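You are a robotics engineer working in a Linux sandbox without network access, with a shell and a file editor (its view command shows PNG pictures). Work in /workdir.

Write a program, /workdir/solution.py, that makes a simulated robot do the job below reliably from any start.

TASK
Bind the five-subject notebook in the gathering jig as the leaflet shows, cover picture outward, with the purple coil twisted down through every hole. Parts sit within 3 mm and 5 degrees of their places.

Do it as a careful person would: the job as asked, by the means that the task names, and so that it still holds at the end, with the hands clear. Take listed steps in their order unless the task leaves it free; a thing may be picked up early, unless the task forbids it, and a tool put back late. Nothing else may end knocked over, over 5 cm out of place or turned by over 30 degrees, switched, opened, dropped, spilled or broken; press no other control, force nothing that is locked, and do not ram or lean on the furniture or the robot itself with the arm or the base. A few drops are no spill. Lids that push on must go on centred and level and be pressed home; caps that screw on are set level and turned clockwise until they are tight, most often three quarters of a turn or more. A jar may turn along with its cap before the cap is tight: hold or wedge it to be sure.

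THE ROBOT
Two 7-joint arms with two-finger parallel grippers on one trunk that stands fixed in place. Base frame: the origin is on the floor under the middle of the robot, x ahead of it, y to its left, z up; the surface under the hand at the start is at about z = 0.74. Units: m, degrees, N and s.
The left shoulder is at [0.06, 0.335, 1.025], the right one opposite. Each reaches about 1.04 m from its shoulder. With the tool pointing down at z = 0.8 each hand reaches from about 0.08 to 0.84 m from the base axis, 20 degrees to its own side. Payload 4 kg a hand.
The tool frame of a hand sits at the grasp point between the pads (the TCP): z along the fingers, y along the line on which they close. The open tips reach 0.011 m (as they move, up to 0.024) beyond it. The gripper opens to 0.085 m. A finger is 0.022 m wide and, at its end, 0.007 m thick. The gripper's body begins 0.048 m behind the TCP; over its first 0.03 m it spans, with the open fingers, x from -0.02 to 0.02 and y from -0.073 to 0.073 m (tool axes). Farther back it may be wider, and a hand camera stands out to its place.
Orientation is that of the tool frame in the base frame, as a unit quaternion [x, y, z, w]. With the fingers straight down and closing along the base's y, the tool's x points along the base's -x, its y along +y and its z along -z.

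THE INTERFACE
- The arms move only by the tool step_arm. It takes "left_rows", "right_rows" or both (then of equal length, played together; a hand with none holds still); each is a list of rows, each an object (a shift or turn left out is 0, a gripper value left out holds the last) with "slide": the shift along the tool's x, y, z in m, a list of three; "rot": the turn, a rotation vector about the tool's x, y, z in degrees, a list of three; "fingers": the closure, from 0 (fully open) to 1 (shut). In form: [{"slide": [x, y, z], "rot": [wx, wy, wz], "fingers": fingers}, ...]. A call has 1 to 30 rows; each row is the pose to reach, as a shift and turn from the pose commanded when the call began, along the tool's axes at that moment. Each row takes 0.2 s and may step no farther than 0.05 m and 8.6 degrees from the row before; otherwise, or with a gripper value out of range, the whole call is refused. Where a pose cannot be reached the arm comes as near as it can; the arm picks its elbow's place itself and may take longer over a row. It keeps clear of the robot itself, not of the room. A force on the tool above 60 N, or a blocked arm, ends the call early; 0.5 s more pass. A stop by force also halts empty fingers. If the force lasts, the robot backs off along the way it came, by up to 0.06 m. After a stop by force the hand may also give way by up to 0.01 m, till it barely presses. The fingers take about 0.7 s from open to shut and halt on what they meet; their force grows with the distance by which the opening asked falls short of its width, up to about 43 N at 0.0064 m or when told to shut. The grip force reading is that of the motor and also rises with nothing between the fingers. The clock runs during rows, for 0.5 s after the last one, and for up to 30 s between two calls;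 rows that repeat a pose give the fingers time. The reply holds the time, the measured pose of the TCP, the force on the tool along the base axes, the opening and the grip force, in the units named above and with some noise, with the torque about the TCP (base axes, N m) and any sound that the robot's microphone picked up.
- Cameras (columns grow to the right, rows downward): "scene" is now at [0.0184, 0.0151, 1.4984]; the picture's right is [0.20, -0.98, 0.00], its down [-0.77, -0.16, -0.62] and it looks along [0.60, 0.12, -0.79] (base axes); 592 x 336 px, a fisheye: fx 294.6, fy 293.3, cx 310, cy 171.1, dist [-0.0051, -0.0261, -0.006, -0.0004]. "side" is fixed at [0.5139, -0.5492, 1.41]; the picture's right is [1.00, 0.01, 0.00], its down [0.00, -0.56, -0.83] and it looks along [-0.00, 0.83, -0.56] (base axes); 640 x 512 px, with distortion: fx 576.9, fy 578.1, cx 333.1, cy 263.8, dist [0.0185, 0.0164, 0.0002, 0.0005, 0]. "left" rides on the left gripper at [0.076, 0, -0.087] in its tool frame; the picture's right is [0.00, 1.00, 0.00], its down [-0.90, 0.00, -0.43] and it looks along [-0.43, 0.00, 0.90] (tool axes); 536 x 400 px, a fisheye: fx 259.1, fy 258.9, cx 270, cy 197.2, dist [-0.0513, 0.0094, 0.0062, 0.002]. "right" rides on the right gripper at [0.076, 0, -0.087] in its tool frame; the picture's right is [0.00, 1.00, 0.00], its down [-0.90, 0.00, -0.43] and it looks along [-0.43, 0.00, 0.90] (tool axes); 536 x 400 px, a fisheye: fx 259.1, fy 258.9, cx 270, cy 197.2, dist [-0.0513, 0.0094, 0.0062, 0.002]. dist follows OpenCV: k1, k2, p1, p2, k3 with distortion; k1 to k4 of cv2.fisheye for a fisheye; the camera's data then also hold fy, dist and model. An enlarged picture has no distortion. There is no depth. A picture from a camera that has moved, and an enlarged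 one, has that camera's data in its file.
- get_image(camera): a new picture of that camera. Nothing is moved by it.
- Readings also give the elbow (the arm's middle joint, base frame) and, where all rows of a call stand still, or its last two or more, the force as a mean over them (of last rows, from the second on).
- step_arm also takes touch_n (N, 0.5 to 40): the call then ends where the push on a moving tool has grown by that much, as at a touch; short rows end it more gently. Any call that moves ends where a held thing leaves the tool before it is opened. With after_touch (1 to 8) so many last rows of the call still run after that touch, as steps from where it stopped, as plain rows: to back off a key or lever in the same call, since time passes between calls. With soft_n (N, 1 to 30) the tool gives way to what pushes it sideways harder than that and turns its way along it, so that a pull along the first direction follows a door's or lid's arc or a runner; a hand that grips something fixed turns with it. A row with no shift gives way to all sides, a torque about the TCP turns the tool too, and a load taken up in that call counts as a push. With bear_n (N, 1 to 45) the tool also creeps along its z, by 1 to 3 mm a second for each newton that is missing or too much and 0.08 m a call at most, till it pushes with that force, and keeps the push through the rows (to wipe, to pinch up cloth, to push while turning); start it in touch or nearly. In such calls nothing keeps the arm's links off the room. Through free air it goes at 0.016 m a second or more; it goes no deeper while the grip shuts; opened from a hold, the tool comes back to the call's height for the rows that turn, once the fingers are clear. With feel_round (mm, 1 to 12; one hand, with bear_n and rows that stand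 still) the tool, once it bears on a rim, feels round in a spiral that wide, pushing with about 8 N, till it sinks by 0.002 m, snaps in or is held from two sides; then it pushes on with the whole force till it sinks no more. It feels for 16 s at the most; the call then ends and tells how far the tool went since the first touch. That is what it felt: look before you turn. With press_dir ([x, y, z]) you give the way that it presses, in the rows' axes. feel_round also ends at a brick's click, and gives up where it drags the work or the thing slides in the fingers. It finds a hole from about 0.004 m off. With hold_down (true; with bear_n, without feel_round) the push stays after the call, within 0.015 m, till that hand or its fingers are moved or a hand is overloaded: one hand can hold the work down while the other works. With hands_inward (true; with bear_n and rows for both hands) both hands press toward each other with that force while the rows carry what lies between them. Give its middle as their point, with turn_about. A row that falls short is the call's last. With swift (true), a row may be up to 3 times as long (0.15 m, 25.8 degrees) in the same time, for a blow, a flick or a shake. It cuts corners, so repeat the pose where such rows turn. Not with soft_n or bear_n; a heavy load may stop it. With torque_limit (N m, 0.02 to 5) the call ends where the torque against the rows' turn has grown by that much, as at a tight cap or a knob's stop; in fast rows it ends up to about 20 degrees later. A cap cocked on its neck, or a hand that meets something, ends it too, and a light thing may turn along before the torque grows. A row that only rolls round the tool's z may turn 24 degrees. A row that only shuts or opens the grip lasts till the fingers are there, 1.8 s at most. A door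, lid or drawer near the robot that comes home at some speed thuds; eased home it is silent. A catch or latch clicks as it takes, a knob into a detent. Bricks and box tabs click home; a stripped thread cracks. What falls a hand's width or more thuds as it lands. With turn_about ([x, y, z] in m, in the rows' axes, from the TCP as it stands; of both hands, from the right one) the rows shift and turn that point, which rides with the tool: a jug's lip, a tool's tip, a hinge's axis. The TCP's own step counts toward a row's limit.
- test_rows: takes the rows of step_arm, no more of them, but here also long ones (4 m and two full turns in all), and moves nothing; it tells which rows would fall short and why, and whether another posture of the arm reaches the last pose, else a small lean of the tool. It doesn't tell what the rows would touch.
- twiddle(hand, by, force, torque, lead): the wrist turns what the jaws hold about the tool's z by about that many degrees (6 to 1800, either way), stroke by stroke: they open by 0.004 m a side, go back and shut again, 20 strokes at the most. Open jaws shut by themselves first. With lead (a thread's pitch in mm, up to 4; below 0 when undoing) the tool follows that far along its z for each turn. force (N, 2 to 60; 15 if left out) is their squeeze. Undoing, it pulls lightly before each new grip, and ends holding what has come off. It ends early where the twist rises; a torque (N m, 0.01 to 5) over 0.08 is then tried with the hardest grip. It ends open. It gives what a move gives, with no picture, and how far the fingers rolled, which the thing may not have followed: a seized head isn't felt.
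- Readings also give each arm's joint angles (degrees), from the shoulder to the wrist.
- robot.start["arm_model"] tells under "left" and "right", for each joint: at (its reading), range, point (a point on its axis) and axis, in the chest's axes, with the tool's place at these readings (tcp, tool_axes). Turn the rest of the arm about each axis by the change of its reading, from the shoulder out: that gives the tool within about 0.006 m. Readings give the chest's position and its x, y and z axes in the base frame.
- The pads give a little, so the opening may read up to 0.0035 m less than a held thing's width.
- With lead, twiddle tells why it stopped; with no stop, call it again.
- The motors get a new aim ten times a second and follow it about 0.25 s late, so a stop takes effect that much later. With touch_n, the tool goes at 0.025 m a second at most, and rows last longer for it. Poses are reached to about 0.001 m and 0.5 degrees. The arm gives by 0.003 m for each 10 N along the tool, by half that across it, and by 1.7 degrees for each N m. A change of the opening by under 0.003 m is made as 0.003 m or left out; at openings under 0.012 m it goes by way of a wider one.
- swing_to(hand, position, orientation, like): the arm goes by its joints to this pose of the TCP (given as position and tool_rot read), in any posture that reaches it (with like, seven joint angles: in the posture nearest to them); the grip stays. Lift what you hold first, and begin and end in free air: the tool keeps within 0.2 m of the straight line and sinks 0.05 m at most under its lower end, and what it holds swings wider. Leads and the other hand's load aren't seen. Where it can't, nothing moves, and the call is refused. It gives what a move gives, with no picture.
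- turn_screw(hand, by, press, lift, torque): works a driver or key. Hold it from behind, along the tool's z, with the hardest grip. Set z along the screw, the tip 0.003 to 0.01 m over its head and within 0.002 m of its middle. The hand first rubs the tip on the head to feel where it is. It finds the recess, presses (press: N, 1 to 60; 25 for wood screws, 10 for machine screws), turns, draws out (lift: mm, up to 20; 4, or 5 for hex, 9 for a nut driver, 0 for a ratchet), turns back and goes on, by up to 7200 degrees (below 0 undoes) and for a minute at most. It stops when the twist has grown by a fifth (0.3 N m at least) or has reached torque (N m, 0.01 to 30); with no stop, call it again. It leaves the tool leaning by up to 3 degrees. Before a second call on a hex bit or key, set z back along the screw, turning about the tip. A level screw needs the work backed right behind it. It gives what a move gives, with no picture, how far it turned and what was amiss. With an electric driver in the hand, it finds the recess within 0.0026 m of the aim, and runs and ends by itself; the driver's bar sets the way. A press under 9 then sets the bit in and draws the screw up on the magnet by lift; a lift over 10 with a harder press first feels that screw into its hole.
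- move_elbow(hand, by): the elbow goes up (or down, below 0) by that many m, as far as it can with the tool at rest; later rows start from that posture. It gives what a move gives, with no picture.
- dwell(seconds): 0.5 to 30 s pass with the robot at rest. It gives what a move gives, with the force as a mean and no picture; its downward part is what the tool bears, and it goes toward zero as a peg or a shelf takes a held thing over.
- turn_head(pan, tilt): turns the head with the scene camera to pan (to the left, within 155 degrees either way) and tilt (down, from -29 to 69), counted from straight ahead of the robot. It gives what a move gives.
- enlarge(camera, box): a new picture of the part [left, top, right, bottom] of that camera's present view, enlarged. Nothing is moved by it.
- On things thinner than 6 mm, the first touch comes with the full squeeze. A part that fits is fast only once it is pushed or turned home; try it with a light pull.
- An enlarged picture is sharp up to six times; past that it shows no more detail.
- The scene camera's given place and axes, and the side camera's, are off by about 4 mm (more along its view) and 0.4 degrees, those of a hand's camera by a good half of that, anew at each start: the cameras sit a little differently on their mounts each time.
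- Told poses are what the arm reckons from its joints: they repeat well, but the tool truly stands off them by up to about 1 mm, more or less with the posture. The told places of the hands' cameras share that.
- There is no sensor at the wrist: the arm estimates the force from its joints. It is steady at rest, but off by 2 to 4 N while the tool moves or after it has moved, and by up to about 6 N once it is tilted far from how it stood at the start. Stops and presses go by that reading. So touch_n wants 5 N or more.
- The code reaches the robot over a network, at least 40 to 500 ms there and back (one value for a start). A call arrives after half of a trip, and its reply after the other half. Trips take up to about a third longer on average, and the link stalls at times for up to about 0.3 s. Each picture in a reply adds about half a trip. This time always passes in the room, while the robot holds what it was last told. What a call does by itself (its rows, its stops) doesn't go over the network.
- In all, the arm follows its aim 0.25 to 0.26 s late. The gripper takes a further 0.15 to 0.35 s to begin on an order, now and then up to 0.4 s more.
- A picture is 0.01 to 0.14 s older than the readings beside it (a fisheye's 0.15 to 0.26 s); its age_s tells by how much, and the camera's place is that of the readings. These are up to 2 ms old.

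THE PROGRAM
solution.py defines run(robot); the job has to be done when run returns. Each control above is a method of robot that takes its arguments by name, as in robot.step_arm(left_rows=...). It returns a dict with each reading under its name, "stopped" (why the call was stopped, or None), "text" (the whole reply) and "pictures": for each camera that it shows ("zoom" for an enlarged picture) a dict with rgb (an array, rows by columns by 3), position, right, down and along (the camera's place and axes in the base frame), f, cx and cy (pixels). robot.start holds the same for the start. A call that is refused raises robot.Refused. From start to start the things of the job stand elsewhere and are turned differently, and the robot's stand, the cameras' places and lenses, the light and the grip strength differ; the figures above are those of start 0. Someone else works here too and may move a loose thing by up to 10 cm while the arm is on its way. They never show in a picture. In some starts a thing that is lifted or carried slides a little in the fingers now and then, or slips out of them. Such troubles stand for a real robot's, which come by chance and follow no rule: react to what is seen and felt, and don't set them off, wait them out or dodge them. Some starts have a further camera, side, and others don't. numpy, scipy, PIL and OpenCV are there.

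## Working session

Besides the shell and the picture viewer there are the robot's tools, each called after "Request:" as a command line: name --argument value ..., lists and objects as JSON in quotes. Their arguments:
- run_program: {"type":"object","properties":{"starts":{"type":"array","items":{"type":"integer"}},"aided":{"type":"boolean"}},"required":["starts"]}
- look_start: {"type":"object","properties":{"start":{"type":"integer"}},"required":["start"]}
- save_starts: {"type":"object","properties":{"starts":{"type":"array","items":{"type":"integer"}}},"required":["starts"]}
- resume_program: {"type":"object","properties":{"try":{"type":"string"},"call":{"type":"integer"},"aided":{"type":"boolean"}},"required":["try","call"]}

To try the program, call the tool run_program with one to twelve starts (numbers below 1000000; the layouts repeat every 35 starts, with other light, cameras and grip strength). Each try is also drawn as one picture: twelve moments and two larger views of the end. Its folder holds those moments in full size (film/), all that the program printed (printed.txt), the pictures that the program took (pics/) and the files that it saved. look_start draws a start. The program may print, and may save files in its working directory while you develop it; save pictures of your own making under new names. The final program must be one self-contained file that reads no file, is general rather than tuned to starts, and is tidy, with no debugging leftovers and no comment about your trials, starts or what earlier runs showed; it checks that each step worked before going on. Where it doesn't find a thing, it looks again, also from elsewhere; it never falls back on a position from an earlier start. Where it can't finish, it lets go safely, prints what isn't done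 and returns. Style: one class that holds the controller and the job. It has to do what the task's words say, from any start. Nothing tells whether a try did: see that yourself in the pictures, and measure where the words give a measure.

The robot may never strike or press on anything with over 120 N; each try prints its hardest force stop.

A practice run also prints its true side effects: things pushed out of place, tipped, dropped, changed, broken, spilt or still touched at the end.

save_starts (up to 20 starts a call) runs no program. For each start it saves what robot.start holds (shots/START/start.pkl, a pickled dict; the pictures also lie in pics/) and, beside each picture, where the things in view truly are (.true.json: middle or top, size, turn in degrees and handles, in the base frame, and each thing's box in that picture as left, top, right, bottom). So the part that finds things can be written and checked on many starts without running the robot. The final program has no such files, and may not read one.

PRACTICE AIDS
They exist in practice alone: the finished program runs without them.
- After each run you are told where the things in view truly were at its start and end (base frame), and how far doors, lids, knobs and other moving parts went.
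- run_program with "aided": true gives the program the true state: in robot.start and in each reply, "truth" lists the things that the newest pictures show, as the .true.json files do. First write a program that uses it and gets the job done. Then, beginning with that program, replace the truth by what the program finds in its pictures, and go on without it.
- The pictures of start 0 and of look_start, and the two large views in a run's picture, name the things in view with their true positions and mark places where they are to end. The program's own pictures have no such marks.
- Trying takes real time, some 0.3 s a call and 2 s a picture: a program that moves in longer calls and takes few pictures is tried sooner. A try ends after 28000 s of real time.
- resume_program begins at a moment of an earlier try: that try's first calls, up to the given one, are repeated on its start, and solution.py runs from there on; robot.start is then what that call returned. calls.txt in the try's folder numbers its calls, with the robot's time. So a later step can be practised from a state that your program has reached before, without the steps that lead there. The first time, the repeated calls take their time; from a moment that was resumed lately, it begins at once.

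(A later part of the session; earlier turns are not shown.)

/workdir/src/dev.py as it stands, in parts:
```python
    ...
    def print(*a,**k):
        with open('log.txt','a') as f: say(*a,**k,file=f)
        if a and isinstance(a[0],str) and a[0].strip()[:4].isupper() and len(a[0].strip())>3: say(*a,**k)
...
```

Request:
run_program --starts '[155,152,141,144,147,142,145,157,140,143,146,148]' --aided true

```text
start 155: the program ran to its end; ended at 1322 s after 736 calls; force stops 0; side effects: none; picture: runs/039_start155/film.png
truly, at the start (base frame, m): back board middle [0.565, -0.031, 0.829], turned -71.0 degrees; punched section middle [0.667, 0.408, 0.829], turned -75.0 degrees; punched section middle [0.681, 0.01, 0.829], turned -71.0 degrees; punched section middle [0.547, 0.377, 0.829], turned -75.0 degrees; punched section middle [0.506, -0.052, 0.829], turned -71.0 degrees; punched section middle [0.623, -0.011, 0.829], turned -71.0 degrees; front cover middle [0.608, 0.392, 0.829], turned -75.0 degrees; short binding coil middle [0.474, 0.357, 0.837], turned -76.0 degrees; sample board middle [0.463, -0.178, 0.755], turned -90.0 degrees; sample board middle [0.463, -0.26, 0.755], turned -90.0 degrees; collating rack middle [0.585, -0.024, 0.77], turned -71.0 degrees; sample board middle [0.619, -0.178, 0.755], turned -91.0 degrees; drying rack middle [0.541, -0.26, 0.747], turned -90.0 degrees; sample board middle [0.463, -0.342, 0.755], turned -91.0 degrees; sample board middle [0.619, -0.26, 0.755], turned -89.0 degrees; collating rack middle [0.568, 0.382, 0.78], turned -75.0 degrees
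truly, at the end (base frame, m): back board middle [0.57, 0.19, 0.843], turned -90.0 degrees; punched section middle [0.568, 0.189, 0.843], turned -90.0 degrees; punched section middle [0.566, 0.189, 0.844], turned -90.0 degrees; punched section middle [0.563, 0.189, 0.844], turned -90.0 degrees; punched section middle [0.561, 0.189, 0.845], turned -90.0 degrees; punched section middle [0.558, 0.189, 0.845], turned -89.0 degrees; front cover middle [0.555, 0.19, 0.846], turned -89.0 degrees; short binding coil middle [0.563, 0.246, 0.844], turned -90.0 degrees; sample board middle [0.463, -0.342, 0.755], turned -91.0 degrees; sample board middle [0.463, -0.26, 0.755], turned -90.0 degrees; back cover middle [0.433, -0.47, 0.774], turned 180.0 degrees; cover rest middle [0.433, -0.47, 0.747], turned -90.0 degrees; sample board middle [0.463, -0.178, 0.755], turned -90.0 degrees; drying rack middle [0.541, -0.26, 0.747], turned -90.0 degrees
INSPECT 0.2 0.7 0.1 2.2 0.84
T b(-1.1 1.1 -0.5|0 80) p(-3.0 0.1 -0.8|0 80) p(-5.2 0.1 -0.2|0 80) p(-8.1 0.1 -0.7|0 80) p(-10.3 0.1 -0.1|0 80) p(-13.2 0.1 -0.6|1 80) f(-16.4 1.1 -0.1|1 80) s(-8.1 57.1 -0.7|0 80)

start 152: the program ran to its end; ended at 283 s after 138 calls; force stops 0; side effects: none; picture: runs/039_start152/film.png
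truly, at the start (base frame, m): back board middle [0.599, -0.074, 0.829], turned -106.0 degrees; punched section middle [0.76, 0.318, 0.829], turned -105.0 degrees; punched section middle [0.718, -0.108, 0.829], turned -106.0 degrees; punched section middle [0.641, 0.351, 0.829], turned -105.0 degrees; punched section middle [0.539, -0.057, 0.829], turned -106.0 degrees; punched section middle [0.659, -0.091, 0.829], turned -106.0 degrees; front cover middle [0.701, 0.335, 0.829], turned -105.0 degrees; short binding coil middle [0.568, 0.371, 0.837], turned -105.0 degrees; collating rack middle [0.661, 0.345, 0.78], turned -105.0 degrees; sample board middle [0.563, -0.228, 0.755], turned -90.0 degrees; collating rack middle [0.619, -0.08, 0.77], turned -106.0 degrees; sample board middle [0.563, -0.31, 0.755], turned -90.0 degrees; sample board middle [0.563, -0.392, 0.755], turned -91.0 degrees; drying rack middle [0.641, -0.31, 0.747], turned -90.0 degrees
truly, at the end (base frame, m): back board middle [0.668, 0.141, 0.843], turned -90.0 degrees; punched section middle [0.666, 0.143, 0.844], turned -90.0 degrees; punched section middle [0.663, 0.142, 0.844], turned -90.0 degrees; punched section middle [0.576, 0.375, 0.825], turned -113.0 degrees; punched section middle [0.539, -0.057, 0.829], turned -106.0 degrees; punched section middle [0.659, -0.091, 0.829], turned -106.0 degrees; front cover middle [0.681, 0.34, 0.829], turned -105.0 degrees; short binding coil middle [0.547, 0.377, 0.837], turned -105.0 degrees; sample board middle [0.563, -0.31, 0.755], turned -90.0 degrees; sample board middle [0.563, -0.392, 0.755], turned -91.0 degrees
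DRAWN 0.0198
LOST pink
SETBACK the pink sheet is not in its rack 270.5
T b(-3.0 2.1 -0.8|0 76) p(-5.2 4.1 -0.2|0 76) p(-8.1 3.1 -0.7|0 76) p(-90.5 236.1 -34.5|-23 101) f(12.2 201.1 -12.4|-15 79)

start 141: the program ran to its end; ended at 1647 s after 774 calls; force stops 0; side effects: none; picture: runs/039_start141/film.png
truly, at the start (base frame, m): back board middle [0.597, 0.011, 0.829], turned -106.0 degrees; punched section middle [0.722, 0.453, 0.829], turned -59.0 degrees; punched section middle [0.716, -0.023, 0.829], turned -106.0 degrees; punched section middle [0.616, 0.39, 0.829], turned -59.0 degrees; punched section middle [0.537, 0.028, 0.829], turned -106.0 degrees; punched section middle [0.656, -0.006, 0.829], turned -106.0 degrees; front cover middle [0.669, 0.422, 0.829], turned -59.0 degrees; short binding coil middle [0.551, 0.351, 0.837], turned -59.0 degrees; collating rack middle [0.634, 0.401, 0.78], turned -59.0 degrees; sample board middle [0.563, -0.178, 0.755], turned -90.0 degrees; collating rack middle [0.617, 0.005, 0.77], turned -106.0 degrees; sample board middle [0.563, -0.26, 0.755], turned -90.0 degrees
truly, at the end (base frame, m): back board middle [0.67, 0.19, 0.843], turned -90.0 degrees; punched section middle [0.668, 0.189, 0.843], turned -90.0 degrees; punched section middle [0.666, 0.189, 0.844], turned -90.0 degrees; punched section middle [0.663, 0.189, 0.844], turned -90.0 degrees; punched section middle [0.661, 0.189, 0.845], turned -90.0 degrees; punched section middle [0.658, 0.189, 0.845], turned -90.0 degrees; front cover middle [0.656, 0.19, 0.845], turned -90.0 degrees; short binding coil middle [0.664, 0.246, 0.844], turned -90.0 degrees; back cover middle [0.533, -0.47, 0.774], turned 180.0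 degrees; sample board middle [0.563, -0.342, 0.755], turned -91.0 degrees; sample board middle [0.563, -0.26, 0.755], turned -90.0 degrees; cover rest middle [0.533, -0.47, 0.747], turned -90.0 degrees
INSPECT 10.7 1.5 0.2 1.2 0.89
INSPECT 0.2 2.2 0.1 1.1 0.87
T b(-1.1 1.1 -0.5|0 80) p(-3.0 0.1 -0.8|0 80) p(-5.2 0.1 -0.2|0 80) p(-8.1 0.1 -0.7|0 80) p(-10.3 0.1 -0.1|0 80) p(-13.2 0.1 -0.6|0 80) f(-15.2 1.1 -0.9|0 80) s(-7.2 57.1 -0.5|0 79)

start 144: the program ran to its end; ended at 1371 s after 754 calls; force stops 0; side effects: none; picture: runs/039_start144/film.png
truly, at the start (base frame, m): back board middle [0.632, -0.105, 0.829], turned -93.0 degrees; punched section middle [0.716, 0.315, 0.829], turned -107.0 degrees; punched section middle [0.756, -0.111, 0.829], turned -93.0 degrees; punched section middle [0.598, 0.352, 0.829], turned -107.0 degrees; punched section middle [0.57, -0.102, 0.829], turned -93.0 degrees; punched section middle [0.694, -0.108, 0.829], turned -93.0 degrees; front cover middle [0.657, 0.334, 0.829], turned -108.0 degrees; short binding coil middle [0.525, 0.375, 0.837], turned -108.0 degrees; sample board middle [0.513, -0.228, 0.755], turned -90.0 degrees; sample board middle [0.513, -0.31, 0.755], turned -90.0 degrees; collating rack middle [0.653, -0.106, 0.77], turned -93.0 degrees; drying rack middle [0.591, -0.31, 0.747], turned -90.0 degrees; sample board middle [0.669, -0.228, 0.755], turned -91.0 degrees; sample board middle [0.513, -0.392, 0.755], turned -91.0 degrees; collating rack middle [0.618, 0.346, 0.78], turned -107.0 degrees; sample board middle [0.669, -0.31, 0.755], turned -89.0 degrees
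truly, at the end (base frame, m): back board middle [0.62, 0.14, 0.843], turned -90.0 degrees; punched section middle [0.618, 0.139, 0.843], turned -90.0 degrees; punched section middle [0.616, 0.139, 0.844], turned -90.0 degrees; punched section middle [0.613, 0.139, 0.844], turned -90.0 degrees; punched section middle [0.611, 0.139, 0.845], turned -90.0 degrees; punched section middle [0.608, 0.139, 0.845], turned -90.0 degrees; front cover middle [0.606, 0.14, 0.846], turned -89.0 degrees; short binding coil middle [0.613, 0.196, 0.844], turned -90.0 degrees; sample board middle [0.513, -0.31, 0.755], turned -90.0 degrees; sample board middle [0.513, -0.392, 0.755], turned -91.0 degrees; sample board middle [0.513, -0.228, 0.755], turned -90.0 degrees; back cover middle [0.483, -0.52, 0.774], turned 180.0 degrees; cover rest middle [0.483, -0.52, 0.747], turned -90.0 degrees
INSPECT 0.2 0.9 0.1 1.7 0.88
T b(-1.1 1.1 -0.5|0 80) p(-3.0 0.1 -0.8|0 80) p(-5.2 0.1 -0.2|0 80) p(-8.1 0.1 -0.7|0 80) p(-10.3 0.1 -0.1|0 80) p(-13.2 0.1 -0.6|0 80) f(-15.4 1.1 0.0|1 80) s(-8.1 57.1 -0.7|0 80)

start 147: the program ran to its end; ended at 1331 s after 767 calls; force stops 0; side effects: none; picture: runs/039_start147/film.png
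truly, at the start (base frame, m): back board middle [0.483, -0.037, 0.829], turned -89.0 degrees; punched section middle [0.69, 0.301, 0.829], turned -102.0 degrees; punched section middle [0.607, -0.035, 0.829], turned -89.0 degrees; punched section middle [0.569, 0.327, 0.829], turned -102.0 degrees; punched section middle [0.421, -0.037, 0.829], turned -89.0 degrees; punched section middle [0.545, -0.036, 0.829], turned -89.0 degrees; front cover middle [0.63, 0.314, 0.829], turned -102.0 degrees; short binding coil middle [0.495, 0.342, 0.837], turned -102.0 degrees; collating rack middle [0.59, 0.322, 0.78], turned -102.0 degrees; sample board middle [0.463, -0.228, 0.755], turned -90.0 degrees; collating rack middle [0.504, -0.036, 0.77], turned -89.0 degrees; sample board middle [0.463, -0.31, 0.755], turned -90.0 degrees; sample board middle [0.619, -0.228, 0.755], turned -91.0 degrees; drying rack middle [0.541, -0.31, 0.747], turned -90.0 degrees; sample board middle [0.619, -0.31, 0.755], turned -89.0 degrees; sample board middle [0.463, -0.392, 0.755], turned -91.0 degrees
truly, at the end (base frame, m): back board middle [0.57, 0.139, 0.843], turned -90.0 degrees; punched section middle [0.568, 0.139, 0.843], turned -90.0 degrees; punched section middle [0.565, 0.139, 0.844], turned -90.0 degrees; punched section middle [0.563, 0.139, 0.844], turned -90.0 degrees; punched section middle [0.561, 0.139, 0.845], turned -90.0 degrees; punched section middle [0.558, 0.139, 0.845], turned -90.0 degrees; front cover middle [0.556, 0.14, 0.845], turned -90.0 degrees; short binding coil middle [0.563, 0.196, 0.844], turned -89.0 degrees; sample board middle [0.463, -0.31, 0.755], turned -90.0 degrees; sample board middle [0.463, -0.392, 0.755], turned -91.0 degrees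; sample board middle [0.463, -0.228, 0.755], turned -90.0 degrees; back cover middle [0.433, -0.52, 0.774], turned 180.0 degrees; cover rest middle [0.433, -0.52, 0.747], turned -90.0 degrees; drying rack middle [0.541, -0.31, 0.747], turned -90.0 degrees
INSPECT 5.7 0.9 0.3 0.2 0.95
INSPECT 0.7 1.0 0.4 0.2 0.93
T b(-1.1 0.1 -0.5|0 80) p(-3.0 0.1 -0.8|0 80) p(-6.2 0.1 -0.4|0 80) p(-8.1 0.1 -0.7|0 80) p(-10.3 0.1 -0.1|0 80) p(-13.2 0.1 -0.6|0 80) f(-15.2 1.1 -0.9|0 80) s(-8.1 57.1 -0.7|1 80)

start 142: the program ran to its end; ended at 1527 s after 758 calls; force stops 0; side effects: none; picture: runs/039_start142/film.png
truly, at the start (base frame, m): back board middle [0.661, -0.08, 0.829], turned -105.0 degrees; punched section middle [0.713, 0.353, 0.829], turned -96.0 degrees; punched section middle [0.78, -0.111, 0.829], turned -105.0 degrees; punched section middle [0.59, 0.366, 0.829], turned -96.0 degrees; punched section middle [0.6, -0.064, 0.829], turned -105.0 degrees; punched section middle [0.72, -0.095, 0.829], turned -105.0 degrees; front cover middle [0.652, 0.359, 0.829], turned -96.0 degrees; short binding coil middle [0.514, 0.374, 0.837], turned -96.0 degrees; collating rack middle [0.611, 0.363, 0.78], turned -96.0 degrees; sample board middle [0.563, -0.228, 0.755], turned -90.0 degrees; sample board middle [0.563, -0.31, 0.755], turned -90.0 degrees
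truly, at the end (base frame, m): back board middle [0.67, 0.14, 0.843], turned -90.0 degrees; punched section middle [0.668, 0.139, 0.843], turned -90.0 degrees; punched section middle [0.665, 0.139, 0.844], turned -90.0 degrees; punched section middle [0.663, 0.139, 0.844], turned -90.0 degrees; punched section middle [0.661, 0.139, 0.845], turned -90.0 degrees; punched section middle [0.658, 0.139, 0.845], turned -90.0 degrees; front cover middle [0.656, 0.14, 0.846], turned -90.0 degrees; short binding coil middle [0.663, 0.196, 0.843], turned -91.0 degrees; sample board middle [0.563, -0.31, 0.755], turned -90.0 degrees; sample board middle [0.563, -0.392, 0.755], turned -91.0 degrees
INSPECT -0.8 0.7 0.1 1.3 0.95
T b(-1.1 1.1 -0.5|0 80) p(-3.0 0.1 -0.8|0 80) p(-6.2 0.1 -0.4|0 80) p(-8.1 0.1 -0.7|0 80) p(-10.3 0.1 -0.1|0 80) p(-13.2 0.1 -0.6|0 80) f(-15.4 1.1 0.0|0 79) s(-8.0 57.1 -1.7|-1 79)

start 145: the program ran to its end; ended at 1352 s after 742 calls; force stops 0; side effects: none; picture: runs/039_start145/film.png
truly, at the start (base frame, m): back board middle [0.567, 0.05, 0.829], turned -74.0 degrees; punched section middle [0.714, 0.475, 0.829], turned -82.0 degrees; punched section middle [0.686, 0.084, 0.829], turned -74.0 degrees; punched section middle [0.591, 0.456, 0.829], turned -82.0 degrees; punched section middle [0.507, 0.033, 0.829], turned -74.0 degrees; punched section middle [0.626, 0.067, 0.829], turned -74.0 degrees; front cover middle [0.653, 0.466, 0.829], turned -82.0 degrees; short binding coil middle [0.516, 0.445, 0.837], turned -82.0 degrees; sample board middle [0.513, -0.128, 0.755], turned -90.0 degrees; sample board middle [0.513, -0.21, 0.755], turned -90.0 degrees; collating rack middle [0.587, 0.056, 0.77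], turned -74.0 degrees; drying rack middle [0.591, -0.21, 0.747], turned -90.0 degrees; sample board middle [0.669, -0.128, 0.755], turned -91.0 degrees; sample board middle [0.513, -0.292, 0.755], turned -91.0 degrees; sample board middle [0.669, -0.21, 0.755], turned -89.0 degrees; sample board middle [0.669, -0.292, 0.755], turned -91.0 degrees
truly, at the end (base frame, m): back board middle [0.62, 0.239, 0.843], turned -90.0 degrees; punched section middle [0.618, 0.239, 0.843], turned -90.0 degrees; punched section middle [0.616, 0.239, 0.844], turned -90.0 degrees; punched section middle [0.613, 0.239, 0.844], turned -90.0 degrees; punched section middle [0.611, 0.239, 0.845], turned -90.0 degrees; punched section middle [0.608, 0.239, 0.845], turned -89.0 degrees; front cover middle [0.606, 0.24, 0.846], turned -89.0 degrees; short binding coil middle [0.614, 0.296, 0.844], turned -90.0 degrees; back cover middle [0.483, -0.42, 0.774], turned 180.0 degrees; cover rest middle [0.483, -0.42, 0.747], turned -90.0 degrees; sample board middle [0.513, -0.292, 0.755], turned -91.0 degrees; sample board middle [0.513, -0.21, 0.755], turned -90.0 degrees
INSPECT 0.7 1.0 0.3 2.0 0.88
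T b(-1.1 0.1 -0.5|0 80) p(-3.0 0.1 -0.8|0 80) p(-5.2 0.1 -0.2|0 80) p(-8.1 0.1 -0.7|0 80) p(-10.3 0.1 -0.1|0 80) p(-13.2 0.1 -0.6|1 80) f(-15.4 1.1 0.0|1 80) s(-7.2 57.1 -0.5|0 80)

start 157: the program ran to its end; ended at 1490 s after 780 calls; force stops 0; side effects: none; picture: runs/039_start157/film.png
truly, at the start (base frame, m): back board middle [0.595, 0.027, 0.829], turned -101.0 degrees; punched section middle [0.712, 0.404, 0.829], turned -100.0 degrees; punched section middle [0.716, 0.003, 0.829], turned -101.0 degrees; punched section middle [0.59, 0.425, 0.829], turned -100.0 degrees; punched section middle [0.533, 0.038, 0.829], turned -101.0 degrees; punched section middle [0.655, 0.015, 0.829], turned -101.0 degrees; front cover middle [0.652, 0.415, 0.829], turned -100.0 degrees; short binding coil middle [0.516, 0.439, 0.837], turned -100.0 degrees; sample board middle [0.563, -0.178, 0.755], turned -90.0 degrees; collating rack middle [0.615, 0.023, 0.77], turned -101.0 degrees
truly, at the end (base frame, m): back board middle [0.67, 0.189, 0.843], turned -90.0 degrees; punched section middle [0.668, 0.189, 0.843], turned -90.0 degrees; punched section middle [0.666, 0.189, 0.844], turned -90.0 degrees; punched section middle [0.663, 0.189, 0.844], turned -89.0 degrees; punched section middle [0.66, 0.189, 0.845], turned -89.0 degrees; punched section middle [0.658, 0.189, 0.845], turned -89.0 degrees; front cover middle [0.656, 0.191, 0.846], turned -89.0 degrees; short binding coil middle [0.663, 0.246, 0.844], turned -89.0 degrees; back cover middle [0.533, -0.47, 0.774], turned 180.0 degrees; sample board middle [0.563, -0.342, 0.755], turned -91.0 degrees; cover rest middle [0.533, -0.47, 0.747], turned -90.0 degrees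; sample board middle [0.563, -0.26, 0.755], turned -90.0 degrees
INSPECT 8.7 0.4 0.3 2.4 0.8
INSPECT 0.7 0.4 0.2 2.3 0.79
T b(-1.1 0.1 -0.5|0 80) p(-3.0 0.1 -0.8|0 80) p(-5.2 0.1 -0.2|0 80) p(-8.1 0.1 -0.7|1 80) p(-11.3 0.1 -0.2|1 80) p(-13.2 0.1 -0.6|1 80) f(-15.4 2.1 0.0|1 80) s(-8.1 57.1 -0.7|1 79)

start 140: the program ran to its end; ended at 1495 s after 755 calls; force stops 0; side effects: none; picture: runs/039_start140/film.png
truly, at the start (base frame, m): back board middle [0.539, -0.028, 0.829], turned -98.0 degrees; punched section middle [0.708, 0.351, 0.829], turned -95.0 degrees; punched section middle [0.662, -0.044, 0.829], turned -98.0 degrees; punched section middle [0.585, 0.362, 0.829], turned -95.0 degrees; punched section middle [0.477, -0.02, 0.829], turned -98.0 degrees; punched section middle [0.6, -0.036, 0.829], turned -98.0 degrees; front cover middle [0.647, 0.356, 0.829], turned -95.0 degrees; short binding coil middle [0.509, 0.369, 0.837], turned -95.0 degrees; sample board middle [0.513, -0.228, 0.755], turned -90.0 degrees; collating rack middle [0.56, -0.031, 0.77], turned -98.0 degrees; sample board middle [0.513, -0.31, 0.755], turned -90.0 degrees; drying rack middle [0.591, -0.31, 0.747], turned -90.0 degrees; sample board middle [0.669, -0.228, 0.755], turned -91.0 degrees; sample board middle [0.513, -0.392, 0.755], turned -91.0 degrees; sample board middle [0.669, -0.31, 0.755], turned -89.0 degrees; collating rack middle [0.606, 0.36, 0.78], turned -95.0 degrees
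truly, at the end (base frame, m): back board middle [0.62, 0.139, 0.843], turned -90.0 degrees; punched section middle [0.618, 0.139, 0.843], turned -90.0 degrees; punched section middle [0.616, 0.139, 0.844], turned -90.0 degrees; punched section middle [0.613, 0.139, 0.844], turned -90.0 degrees; punched section middle [0.611, 0.139, 0.845], turned -90.0 degrees; punched section middle [0.608, 0.139, 0.845], turned -90.0 degrees; front cover middle [0.606, 0.14, 0.845], turned -90.0 degrees; short binding coil middle [0.614, 0.197, 0.843], turned -93.0 degrees; sample board middle [0.513, -0.31, 0.755], turned -90.0 degrees; sample board middle [0.513, -0.392, 0.755], turned -91.0 degrees; sample board middle [0.513, -0.228, 0.755], turned -90.0 degrees; back cover middle [0.483, -0.52, 0.774], turned 180.0 degrees; cover rest middle [0.483, -0.52, 0.747], turned -90.0 degrees
INSPECT -15.3 1.4 0.6 2.1 0.98
INSPECT -2.8 1.0 0.7 1.8 0.93
T b(-1.1 0.1 -0.5|0 80) p(-3.0 0.1 -0.8|0 80) p(-5.2 0.1 -0.2|0 80) p(-8.1 0.1 -0.7|0 80) p(-10.3 0.1 -0.1|0 80) p(-13.2 0.1 -0.6|0 80) f(-15.2 1.1 -0.9|0 80) s(-7.0 58.1 -1.5|-3 79)

start 143: the program ran to its end; ended at 1418 s after 777 calls; force stops 0; side effects: none; picture: runs/039_start143/film.png
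truly, at the start (base frame, m): back board middle [0.607, -0.021, 0.829], turned -90.0 degrees; punched section middle [0.688, 0.379, 0.829], turned -95.0 degrees; punched section middle [0.731, -0.022, 0.829], turned -90.0 degrees; punched section middle [0.564, 0.389, 0.829], turned -95.0 degrees; punched section middle [0.545, -0.021, 0.829], turned -90.0 degrees; punched section middle [0.669, -0.022, 0.829], turned -90.0 degrees; front cover middle [0.626, 0.384, 0.829], turned -95.0 degrees; short binding coil middle [0.489, 0.395, 0.837], turned -95.0 degrees; sample board middle [0.513, -0.178, 0.755], turned -90.0 degrees; collating rack middle [0.585, 0.387, 0.78], turned -95.0 degrees; sample board middle [0.513, -0.26, 0.755], turned -90.0 degrees; drying rack middle [0.591, -0.26, 0.747], turned -90.0 degrees; sample board middle [0.513, -0.342, 0.755], turned -91.0 degrees; collating rack middle [0.628, -0.022, 0.77], turned -90.0 degrees; sample board middle [0.669, -0.178, 0.755], turned -91.0 degrees; sample board middle [0.669, -0.26, 0.755], turned -89.0 degrees
truly, at the end (base frame, m): back board middle [0.62, 0.19, 0.843], turned -90.0 degrees; punched section middle [0.618, 0.189, 0.843], turned -90.0 degrees; punched section middle [0.616, 0.189, 0.844], turned -90.0 degrees; punched section middle [0.613, 0.189, 0.844], turned -90.0 degrees; punched section middle [0.611, 0.189, 0.845], turned -90.0 degrees; punched section middle [0.608, 0.189, 0.845], turned -90.0 degrees; front cover middle [0.606, 0.19, 0.845], turned -90.0 degrees; short binding coil middle [0.613, 0.246, 0.844], turned -88.0 degrees; sample board middle [0.513, -0.342, 0.755], turned -91.0 degrees; back cover middle [0.483, -0.47, 0.774], turned 180.0 degrees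; sample board middle [0.513, -0.26, 0.755], turned -90.0 degrees; cover rest middle [0.483, -0.47, 0.747], turned -90.0 degrees; sample board middle [0.513, -0.178, 0.755], turned -90.0 degrees
INSPECT 1.2 1.8 0.2 1.5 0.91
T b(-1.1 1.1 -0.5|0 80) p(-3.0 0.1 -0.8|0 80) p(-5.2 0.1 -0.2|0 80) p(-8.1 0.1 -0.7|0 80) p(-10.3 0.1 -0.1|0 80) p(-13.2 0.1 -0.6|0 80) f(-15.2 1.1 -0.9|0 80) s(-8.1 57.1 -0.7|2 80)

start 146: the program ran to its end; ended at 1431 s after 787 calls; force stops 0; side effects: none; picture: runs/039_start146/film.png
truly, at the start (base frame, m): back board middle [0.565, -0.041, 0.829], turned -82.0 degrees; punched section middle [0.619, 0.389, 0.829], turned -81.0 degrees; punched section middle [0.688, -0.024, 0.829], turned -82.0 degrees; punched section middle [0.497, 0.369, 0.829], turned -81.0 degrees; punched section middle [0.504, -0.05, 0.829], turned -82.0 degrees; punched section middle [0.627, -0.032, 0.829], turned -82.0 degrees; front cover middle [0.559, 0.379, 0.829], turned -81.0 degrees; short binding coil middle [0.422, 0.357, 0.837], turned -81.0 degrees; collating rack middle [0.518, 0.372, 0.78], turned -81.0 degrees; sample board middle [0.463, -0.178, 0.755], turned -90.0 degrees; collating rack middle [0.586, -0.038, 0.77], turned -82.0 degrees; sample board middle [0.463, -0.26, 0.755], turned -90.0 degrees; sample board middle [0.619, -0.178, 0.755], turned -91.0 degrees; drying rack middle [0.541, -0.26, 0.747], turned -90.0 degrees; sample board middle [0.619, -0.26, 0.755], turned -89.0 degrees
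truly, at the end (base frame, m): back board middle [0.57, 0.19, 0.843], turned -90.0 degrees; punched section middle [0.568, 0.189, 0.843], turned -90.0 degrees; punched section middle [0.566, 0.189, 0.844], turned -90.0 degrees; punched section middle [0.563, 0.189, 0.844], turned -90.0 degrees; punched section middle [0.561, 0.189, 0.845], turned -90.0 degrees; punched section middle [0.558, 0.189, 0.845], turned -89.0 degrees; front cover middle [0.555, 0.19, 0.846], turned -89.0 degrees; short binding coil middle [0.564, 0.246, 0.844], turned -90.0 degrees; sample board middle [0.463, -0.342, 0.755], turned -91.0 degrees; sample board middle [0.463, -0.26, 0.755], turned -90.0 degrees; back cover middle [0.433, -0.47, 0.774], turned 180.0 degrees; cover rest middle [0.433, -0.47, 0.747], turned -90.0 degrees; sample board middle [0.463, -0.178, 0.755], turned -90.0 degrees; collating rack middle [0.516, 0.373, 0.78], turned -81.0 degrees; drying rack middle [0.541, -0.26, 0.747], turned -90.0 degrees
LOST green
LOST pink
INSPECT 0.2 0.9 0.1 2.3 0.79
T b(-1.1 1.1 -0.5|0 80) p(-3.0 0.1 -0.8|0 80) p(-5.2 0.1 -0.2|0 80) p(-8.1 0.1 -0.7|0 80) p(-10.3 0.1 -0.1|0 80) p(-13.2 0.1 -0.6|1 80) f(-16.4 1.1 -0.1|1 80) s(-7.2 57.1 -0.5|0 80)

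start 148: the program ran to its end; ended at 233 s after 103 calls; force stops 0; side effects: none; picture: runs/039_start148/film.png
truly, at the start (base frame, m): back board middle [0.552, -0.036, 0.829], turned -87.0 degrees; punched section middle [0.747, 0.337, 0.829], turned -81.0 degrees; punched section middle [0.676, -0.029, 0.829], turned -87.0 degrees; punched section middle [0.624, 0.318, 0.829], turned -81.0 degrees; punched section middle [0.49, -0.04, 0.829], turned -87.0 degrees; punched section middle [0.614, -0.032, 0.829], turned -87.0 degrees; front cover middle [0.686, 0.327, 0.829], turned -81.0 degrees; short binding coil middle [0.549, 0.307, 0.837], turned -82.0 degrees; collating rack middle [0.573, -0.035, 0.77], turned -87.0 degrees; sample board middle [0.513, -0.228, 0.755], turned -90.0 degrees; sample board middle [0.513, -0.31, 0.755], turned -90.0 degrees; sample board middle [0.669, -0.228, 0.755], turned -91.0 degrees
truly, at the end (base frame, m): back board middle [0.619, 0.14, 0.843], turned -90.0 degrees; punched section middle [0.617, 0.14, 0.844], turned -90.0 degrees; punched section middle [0.721, -0.015, 0.777], turned -87.0 degrees; punched section middle [0.624, 0.318, 0.829], turned -81.0 degrees; punched section middle [0.49, -0.04, 0.829], turned -87.0 degrees; punched section middle [0.614, -0.032, 0.829], turned -87.0 degrees; front cover middle [0.686, 0.327, 0.829], turned -81.0 degrees; short binding coil middle [0.549, 0.307, 0.837], turned -82.0 degrees; sample board middle [0.513, -0.31, 0.755], turned -90.0 degrees; sample board middle [0.513, -0.392, 0.755], turned -91.0 degrees; sample board middle [0.513, -0.228, 0.755], turned -90.0 degrees; back cover middle [0.483, -0.52, 0.774], turned 180.0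 degrees; cover rest middle [0.483, -0.52, 0.747], turned -90.0 degrees
LOST blue
SETBACK the blue sheet is not in its rack 213.2
T b(-2.1 1.1 -0.7|0 78) p(-4.2 1.1 -0.0|0 78) p(109.9 -153.9 -47.9|3 29)
```

```bash
cd /workdir; for r in 039_start152 039_start148 039_start146; do echo == $r; grep -B8 -A14 '^LOST' runs/$r/log.txt | cut -c1-260; done; grep -c . /dev/null; grep -l '^LOST' runs/0*/log.txt | wc -l; grep '^LOST' runs/0*/log.txt | cut -c1-60
```

```text
== 039_start152
 find pink None rack [ 1.22 -0.85  0.03] 0.61 sheet [ 0.06  0.36  0.04  0.13 -0.11  0.25] 0.93 True
   [n021 t243]
plan pink left 5 1 15 [ -7.  37.  -2.  62.  -4.  82. -69.]
 find pink left rack [-0.94  0.92  0.22] 0.62 sheet [ 0.1  -0.17  0.02  0.11 -0.1  -0.06] 0.85 True
   [n022 t258]
 find pink left rack [-0.2  -0.06 -0.02] 0.61 sheet [-0.04 -0.32  0.02  0.07  0.01 -0.17] 0.83 True
   [n023 t260]
shut l 264.6 [0.6259, 0.3572, 0.9089] F [1.3, 0.4, -1.0] T [0.05, 0.18, 0.1] w 0.0024 j7 -70.7 
LOST pink
lost l 267.6 [0.6096, 0.3624, 1.0754] F [0.0, 1.2, 1.4] T [-0.03, -0.11, -0.06] w 0.0 j7 -68.2 stopped in row 12 (left hand): the held thing left the tool; the commanded pose is now the measured one
time_s: 267.6
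left_position: [0.6096, 0.3624, 1.0754]
left_tool_rot: [0.794, 0.606, -0.015, 0.052]
left_contact_force: [0.0, 1.2, 1.4]
left_ft_torque: [-0.03, -0.11, -0.06]
left_gripper_width: 0.0
left_gripper_force: 27.0
left_joint angles: [-7.5, 32.7, -1.2, 56.6, -5.4, 89.2, -68.2]
left_elbow: [0.
   T b(-3.0 2.1 -0.8|0 76) p(-5.2 4.1 -0.2|0 76) p(-8.1 3.1 -0.7|0 76) p(-90.5 236.1 -34.5|-23 101) f(12.2 201.1 -12.4|-15 79)
   [n024 t268]
 find pink None rack [ 1.99 -0.41 -0.34] 0.45 sheet [ 0.    0.01  0.   -0.02  0.07 -0.01] 0.17 False
   [n025 t270]
== 039_start148
 find blue None rack [ 1.24  0.5  -0.02] 0.74 sheet [-0.02  0.22  0.03  0.05 -0.37 -0.41] 0.90 True
   [n011 t188]
plan blue left 22 -1 15 [ 19.  52.  -8.  38. -13.  80.  65.]
 find blue left rack [ 0.31 -0.98  0.06] 0.71 sheet [ 0.15  0.84  0.03  0.08 -0.13 -0.31] 0.70 True
   [n012 t201]
 find blue left rack [-1.2  -0.45 -0.05] 0.70 sheet [-0.16 -0.45  0.01  0.13  0.27  0.08] 0.74 True
   [n013 t203]
shut l 207.6 [0.6817, -0.0205, 0.9074] F [-2.2, -0.6, 2.1] T [0.31, -0.27, 0.41] w 0.0023 j7 64.9 
LOST blue
lost l 209.9 [0.6756, -0.0214, 0.9995] F [0.5, -1.1, 0.0] T [0.06, 0.02, 0.24] w 0.0 j7 63.0 stopped in row 9 (left hand): the held thing left the tool; the commanded pose is now the measured one
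time_s: 209.9
left_position: [0.6756, -0.0214, 0.9995]
left_tool_rot: [0.717, -0.671, 0.129, 0.139]
left_contact_force: [0.5, -1.1, 0.0]
left_ft_torque: [0.06, 0.02, 0.24]
left_gripper_width: 0.0
left_gripper_force: 22.7
left_joint angles: [18.8, 55.7, -8.9, 30.3, -12.7, 85.6, 63.0]
left_elbow: [0.3
   T b(-2.1 1.1 -0.7|0 78) p(-4.2 1.1 -0.0|0 78) p(109.9 -153.9 -47.9|3 29)
   [n014 t210]
 find blue None rack [ 1.1   1.46 -0.07] 0.60 sheet [ 0.09 -2.78  0.05  0.12  0.71 -0.46] 0.39 False
   [n015 t213]
== 039_start146
 find green None rack [ 0.11 -0.59 -0.35] 0.73 sheet [ 0.01 -0.07  0.02  0.06 -0.23  0.06] 0.87 True
   [n006 t162]
plan green left 0 1 15 [ -6.  36.   0.  65.   0.  79. -93.]
 find green left rack [-0.47  0.21 -0.08] 0.70 sheet [ 0.11  0.01  0.03  0.01  0.16 -0.09] 0.75 True
   [n007 t166]
 find green left rack [-0.24  0.01 -0.  ] 0.73 sheet [-0.03 -0.33  0.01  0.01  0.18 -0.05] 0.81 True
   [n008 t168]
shut l 172.8 [0.6247, 0.3896, 0.9092] F [0.1, -0.3, -0.8] T [-0.24, 0.09, -0.07] w 0.0024 j7 -92.4 
LOST green
lost l 175.2 [0.6165, 0.388, 1.0179] F [-0.1, -0.4, -1.5] T [-0.05, 0.07, -0.03] w 0.0 j7 -92.4 stopped in row 10 (left hand): the held thing left the tool; the commanded pose is now the measured one
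time_s: 175.2
left_position: [0.6165, 0.388, 1.0179]
left_tool_rot: [0.647, 0.762, -0.001, -0.003]
left_contact_force: [-0.1, -0.4, -1.5]
left_ft_torque: [-0.05, 0.07, -0.03]
left_gripper_width: 0.0
left_gripper_force: 29.9
left_joint angles: [-4.8, 36.2, 2.4, 60.5, -1.2, 83.6, -92.4]
left_elbow: [0
   T b(-1.1 3.1 -0.5|0 80) p(50.6 201.1 -5.6|9 78)
   [n009 t175]
 find green None rack [ 1.32 -0.01  0.08] 0.68 sheet [0.05 0.5  0.04 0.08 0.93 0.23] 0.84 True
   [n010 t178]
--
 find pink None rack [ 1.15 -0.55 -0.04] 0.71 sheet [ 0.05 -0.05  0.08  0.15 -0.52  0.44] 0.82 True
   [n020 t237]
plan pink left 0 1 15 [ -5.  19.  -0.  92.   1.  68. -95.]
 find pink left rack [-2.36  0.7   0.22] 0.66 sheet [ 0.3  -1.06  0.07 -0.01  0.41 -0.35] 0.71 True
   [n021 t249]
 find pink left rack [ 0.16 -0.09  0.08] 0.63 sheet [ 0.17 -1.05  0.05 -0.01  0.41 -0.36] 0.73 True
   [n022 t251]
shut l 255.7 [0.5024, 0.3701, 0.9088] F [0.9, -0.8, -1.3] T [-0.03, 0.22, 0.19] w 0.0024 j7 -92.2 
LOST pink
lost l 257.5 [0.5008, 0.3697, 0.9585] F [0.7, 0.4, -2.3] T [-0.39, 0.31, 0.05] w 0.0 j7 -93.1 stopped in row 7 (left hand): the held thing left the tool; the commanded pose is now the measured one
time_s: 257.5
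left_position: [0.5008, 0.3697, 0.9585]
left_tool_rot: [0.646, 0.762, -0.028, -0.021]
left_contact_force: [0.7, 0.4, -2.3]
left_ft_torque: [-0.39, 0.31, 0.05]
left_gripper_width: 0.0
left_gripper_force: 29.1
left_joint angles: [-5.2, 25.5, 0.8, 90.4, -0.9, 68.1, -93.1]
left_elbow: [0.2
   T b(-3.0 3.1 -0.8|0 76) p(-5.2 3.1 -0.2|0 76) p(-7.2 2.1 -0.5|0 76) p(-69.5 180.1 -26.8|9 78)
   [n023 t258]
 find pink None rack [ 2.44 -1.04 -0.16] 0.57 sheet [-0.06  0.47  0.04  0.18  1.32  0.6 ] 0.72 True
   [n024 t261]
0
11
runs/029_start18/log.txt:LOST yellow
runs/031_start43/log.txt:LOST yellow
runs/031_start46/log.txt:LOST green
runs/033_start41/log.txt:LOST pink
runs/033_start54/log.txt:LOST white
runs/035_start51/log.txt:LOST green
runs/035_start78/log.txt:LOST green
runs/036_start85/log.txt:LOST cover
runs/039_start146/log.txt:LOST green
runs/039_start146/log.txt:LOST pink
runs/039_start148/log.txt:LOST blue
runs/039_start152/log.txt:LOST pink
```

View /workdir/runs/039_start148/film.png

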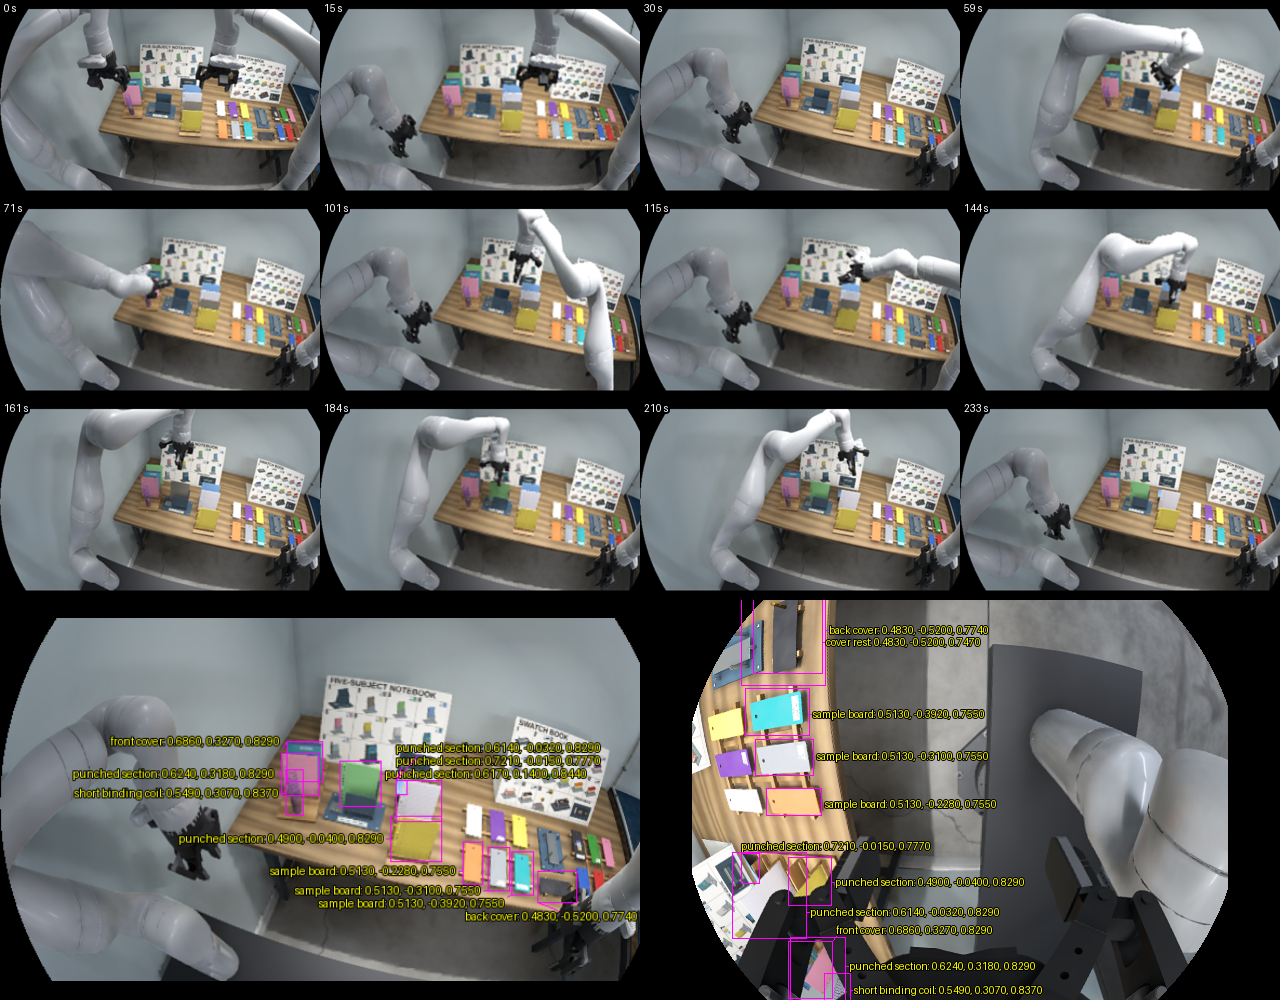

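```bash
cd /workdir && for f in $(grep -l '^LOST' runs/0*/log.txt); do echo == $f; grep -B3 -A12 '^LOST' $f | grep -E '^(shut|lost|LOST|   T|plan)' | cut -c1-200 | sed 's/F \[.*j7//; s/; the commanded.*//'; grep SETBACK $f; done; ls -d runs/0{29,30,31,32,33,34,35,36,39}_* | wc -l
```

```text
== runs/029_start18/log.txt
shut l 274.2 [0.5906, -0.0536, 0.9152]  -129.0 
LOST yellow
lost l 276.1 [0.5766, -0.0564, 0.9689]  -132.0 stopped in row 7 (left hand): the held thing left the tool
   T b(-3.0 2.1 -0.8|0 77) p(-5.2 3.1 -0.2|0 77) p(-7.2 2.1 -0.5|0 77) p(-10.1 1.1 -1.1|0 77) p(-71.5 -196.9 -27.1|10 78)
== runs/031_start43/log.txt
shut l 290.9 [0.4944, -0.0389, 0.9148]  -129.7 
LOST yellow
lost l 295.2 [0.5383, 0.0656, 1.1055]  -119.9 stopped in row 17 (left hand): the held thing left the tool
   T b(-2.1 3.1 -0.7|0 78) p(-4.2 3.1 -0.0|0 78) p(-7.2 2.1 -0.5|0 78) p(-9.1 2.1 -0.9|0 78) p(-72.0 -114.9 -58.7|6 38) p(-3.6 -170.9 -15.1|3 78)
SETBACK the right rack was not found
== runs/031_start46/log.txt
shut l 153.5 [0.7503, 0.3496, 0.9145]  -72.6 
LOST green
lost l 155.5 [0.7272, 0.3591, 0.9694]  -74.3 stopped in row 7 (left hand): the held thing left the tool
   T b(-1.1 2.1 -0.5|0 80) p(84.1 164.1 0.3|-21 78)
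SETBACK the yellow sheet is not in its rack
== runs/033_start41/log.txt
shut l 245.1 [0.5044, 0.3692, 0.9151]  -92.5 
LOST pink
lost l 246.8 [0.5023, 0.3681, 0.9644]  -93.2 stopped in row 7 (left hand): the held thing left the tool
   T b(-2.1 1.1 -0.7|0 78) p(-4.2 3.1 -0.0|0 78) p(-7.2 2.1 -0.5|0 78) p(-69.5 180.1 -26.8|9 78)
== runs/033_start54/log.txt
shut l 316.2 [0.6852, -0.0385, 0.9158]  -128.7 
LOST white
lost l 318.1 [0.671, -0.0423, 0.9674]  -129.7 stopped in row 7 (left hand): the held thing left the tool
   T b(-1.1 1.1 -0.5|0 80) p(-3.0 3.1 -0.8|0 80) p(-6.2 1.1 -0.4|0 80) p(-8.1 2.1 -0.7|0 80) p(-11.3 2.1 -0.2|0 79) p(68.3 -182.9 -2.5|14 78)
SETBACK the stack could not be squared 605.9
== runs/035_start51/log.txt
shut l 168.2 [0.6952, 0.4682, 0.9087]  -89.4 
LOST green
lost l 170.1 [0.6937, 0.4675, 0.96]  -89.4 stopped in row 7 (left hand): the held thing left the tool
   T b(-1.1 3.1 -0.5|0 80) p(119.5 228.1 6.6|12 78)
SETBACK the coil is not seen on the spine 2028.3
== runs/035_start78/log.txt
shut l 182.7 [0.7432, 0.3394, 0.9091]  -96.0 
LOST green
lost l 185.1 [0.7248, 0.3368, 0.9802]  -95.0 stopped in row 8 (left hand): the held thing left the tool
   T b(-1.1 2.1 -0.5|0 80) p(127.4 199.1 8.0|9 78)
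== runs/036_start85/log.txt
shut l 320.0 [0.6137, 0.3952, 0.9089]  -96.3 
LOST cover
lost l 322.3 [0.6107, 0.3945, 0.9749]  -96.5 stopped in row 8 (left hand): the held thing left the tool
   T b(-1.1 2.1 -0.5|0 80) p(-3.0 2.1 -0.8|0 80) p(-5.2 2.1 -0.2|0 80) p(-8.1 2.1 -0.7|0 80) p(-10.3 3.1 -0.1|0 80) p(-13.2 2.1 -0.6|1 80) f(40.8 199.1 -7.3|15 78)
SETBACK the coil's tip does not go through hole 1 564.8
== runs/039_start146/log.txt
shut l 172.8 [0.6247, 0.3896, 0.9092]  -92.4 
LOST green
lost l 175.2 [0.6165, 0.388, 1.0179]  -92.4 stopped in row 10 (left hand): the held thing left the tool
   T b(-1.1 3.1 -0.5|0 80) p(50.6 201.1 -5.6|9 78)
shut l 255.7 [0.5024, 0.3701, 0.9088]  -92.2 
LOST pink
lost l 257.5 [0.5008, 0.3697, 0.9585]  -93.1 stopped in row 7 (left hand): the held thing left the tool
   T b(-3.0 3.1 -0.8|0 76) p(-5.2 3.1 -0.2|0 76) p(-7.2 2.1 -0.5|0 76) p(-69.5 180.1 -26.8|9 78)
== runs/039_start148/log.txt
shut l 207.6 [0.6817, -0.0205, 0.9074]  64.9 
LOST blue
lost l 209.9 [0.6756, -0.0214, 0.9995]  63.0 stopped in row 9 (left hand): the held thing left the tool
   T b(-2.1 1.1 -0.7|0 78) p(-4.2 1.1 -0.0|0 78) p(109.9 -153.9 -47.9|3 29)
SETBACK the blue sheet is not in its rack 213.2
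== runs/039_start152/log.txt
shut l 264.6 [0.6259, 0.3572, 0.9089]  -70.7 
LOST pink
lost l 267.6 [0.6096, 0.3624, 1.0754]  -68.2 stopped in row 12 (left hand): the held thing left the tool
   T b(-3.0 2.1 -0.8|0 76) p(-5.2 4.1 -0.2|0 76) p(-8.1 3.1 -0.7|0 76) p(-90.5 236.1 -34.5|-23 101) f(12.2 201.1 -12.4|-15 79)
SETBACK the pink sheet is not in its rack 270.5
74
```

```bash
cd /workdir && python3 -c "
import cv2,numpy as np
a=cv2.imread('runs/039_start152/n024.jpg'); b=cv2.imread('runs/039_start148/n014.jpg'); print(a.shape,b.shape)
cv2.imwrite('v/a.png',np.concatenate([a,b],0))"
```

```text
(592, 1128, 3) (592, 1128, 3)
```

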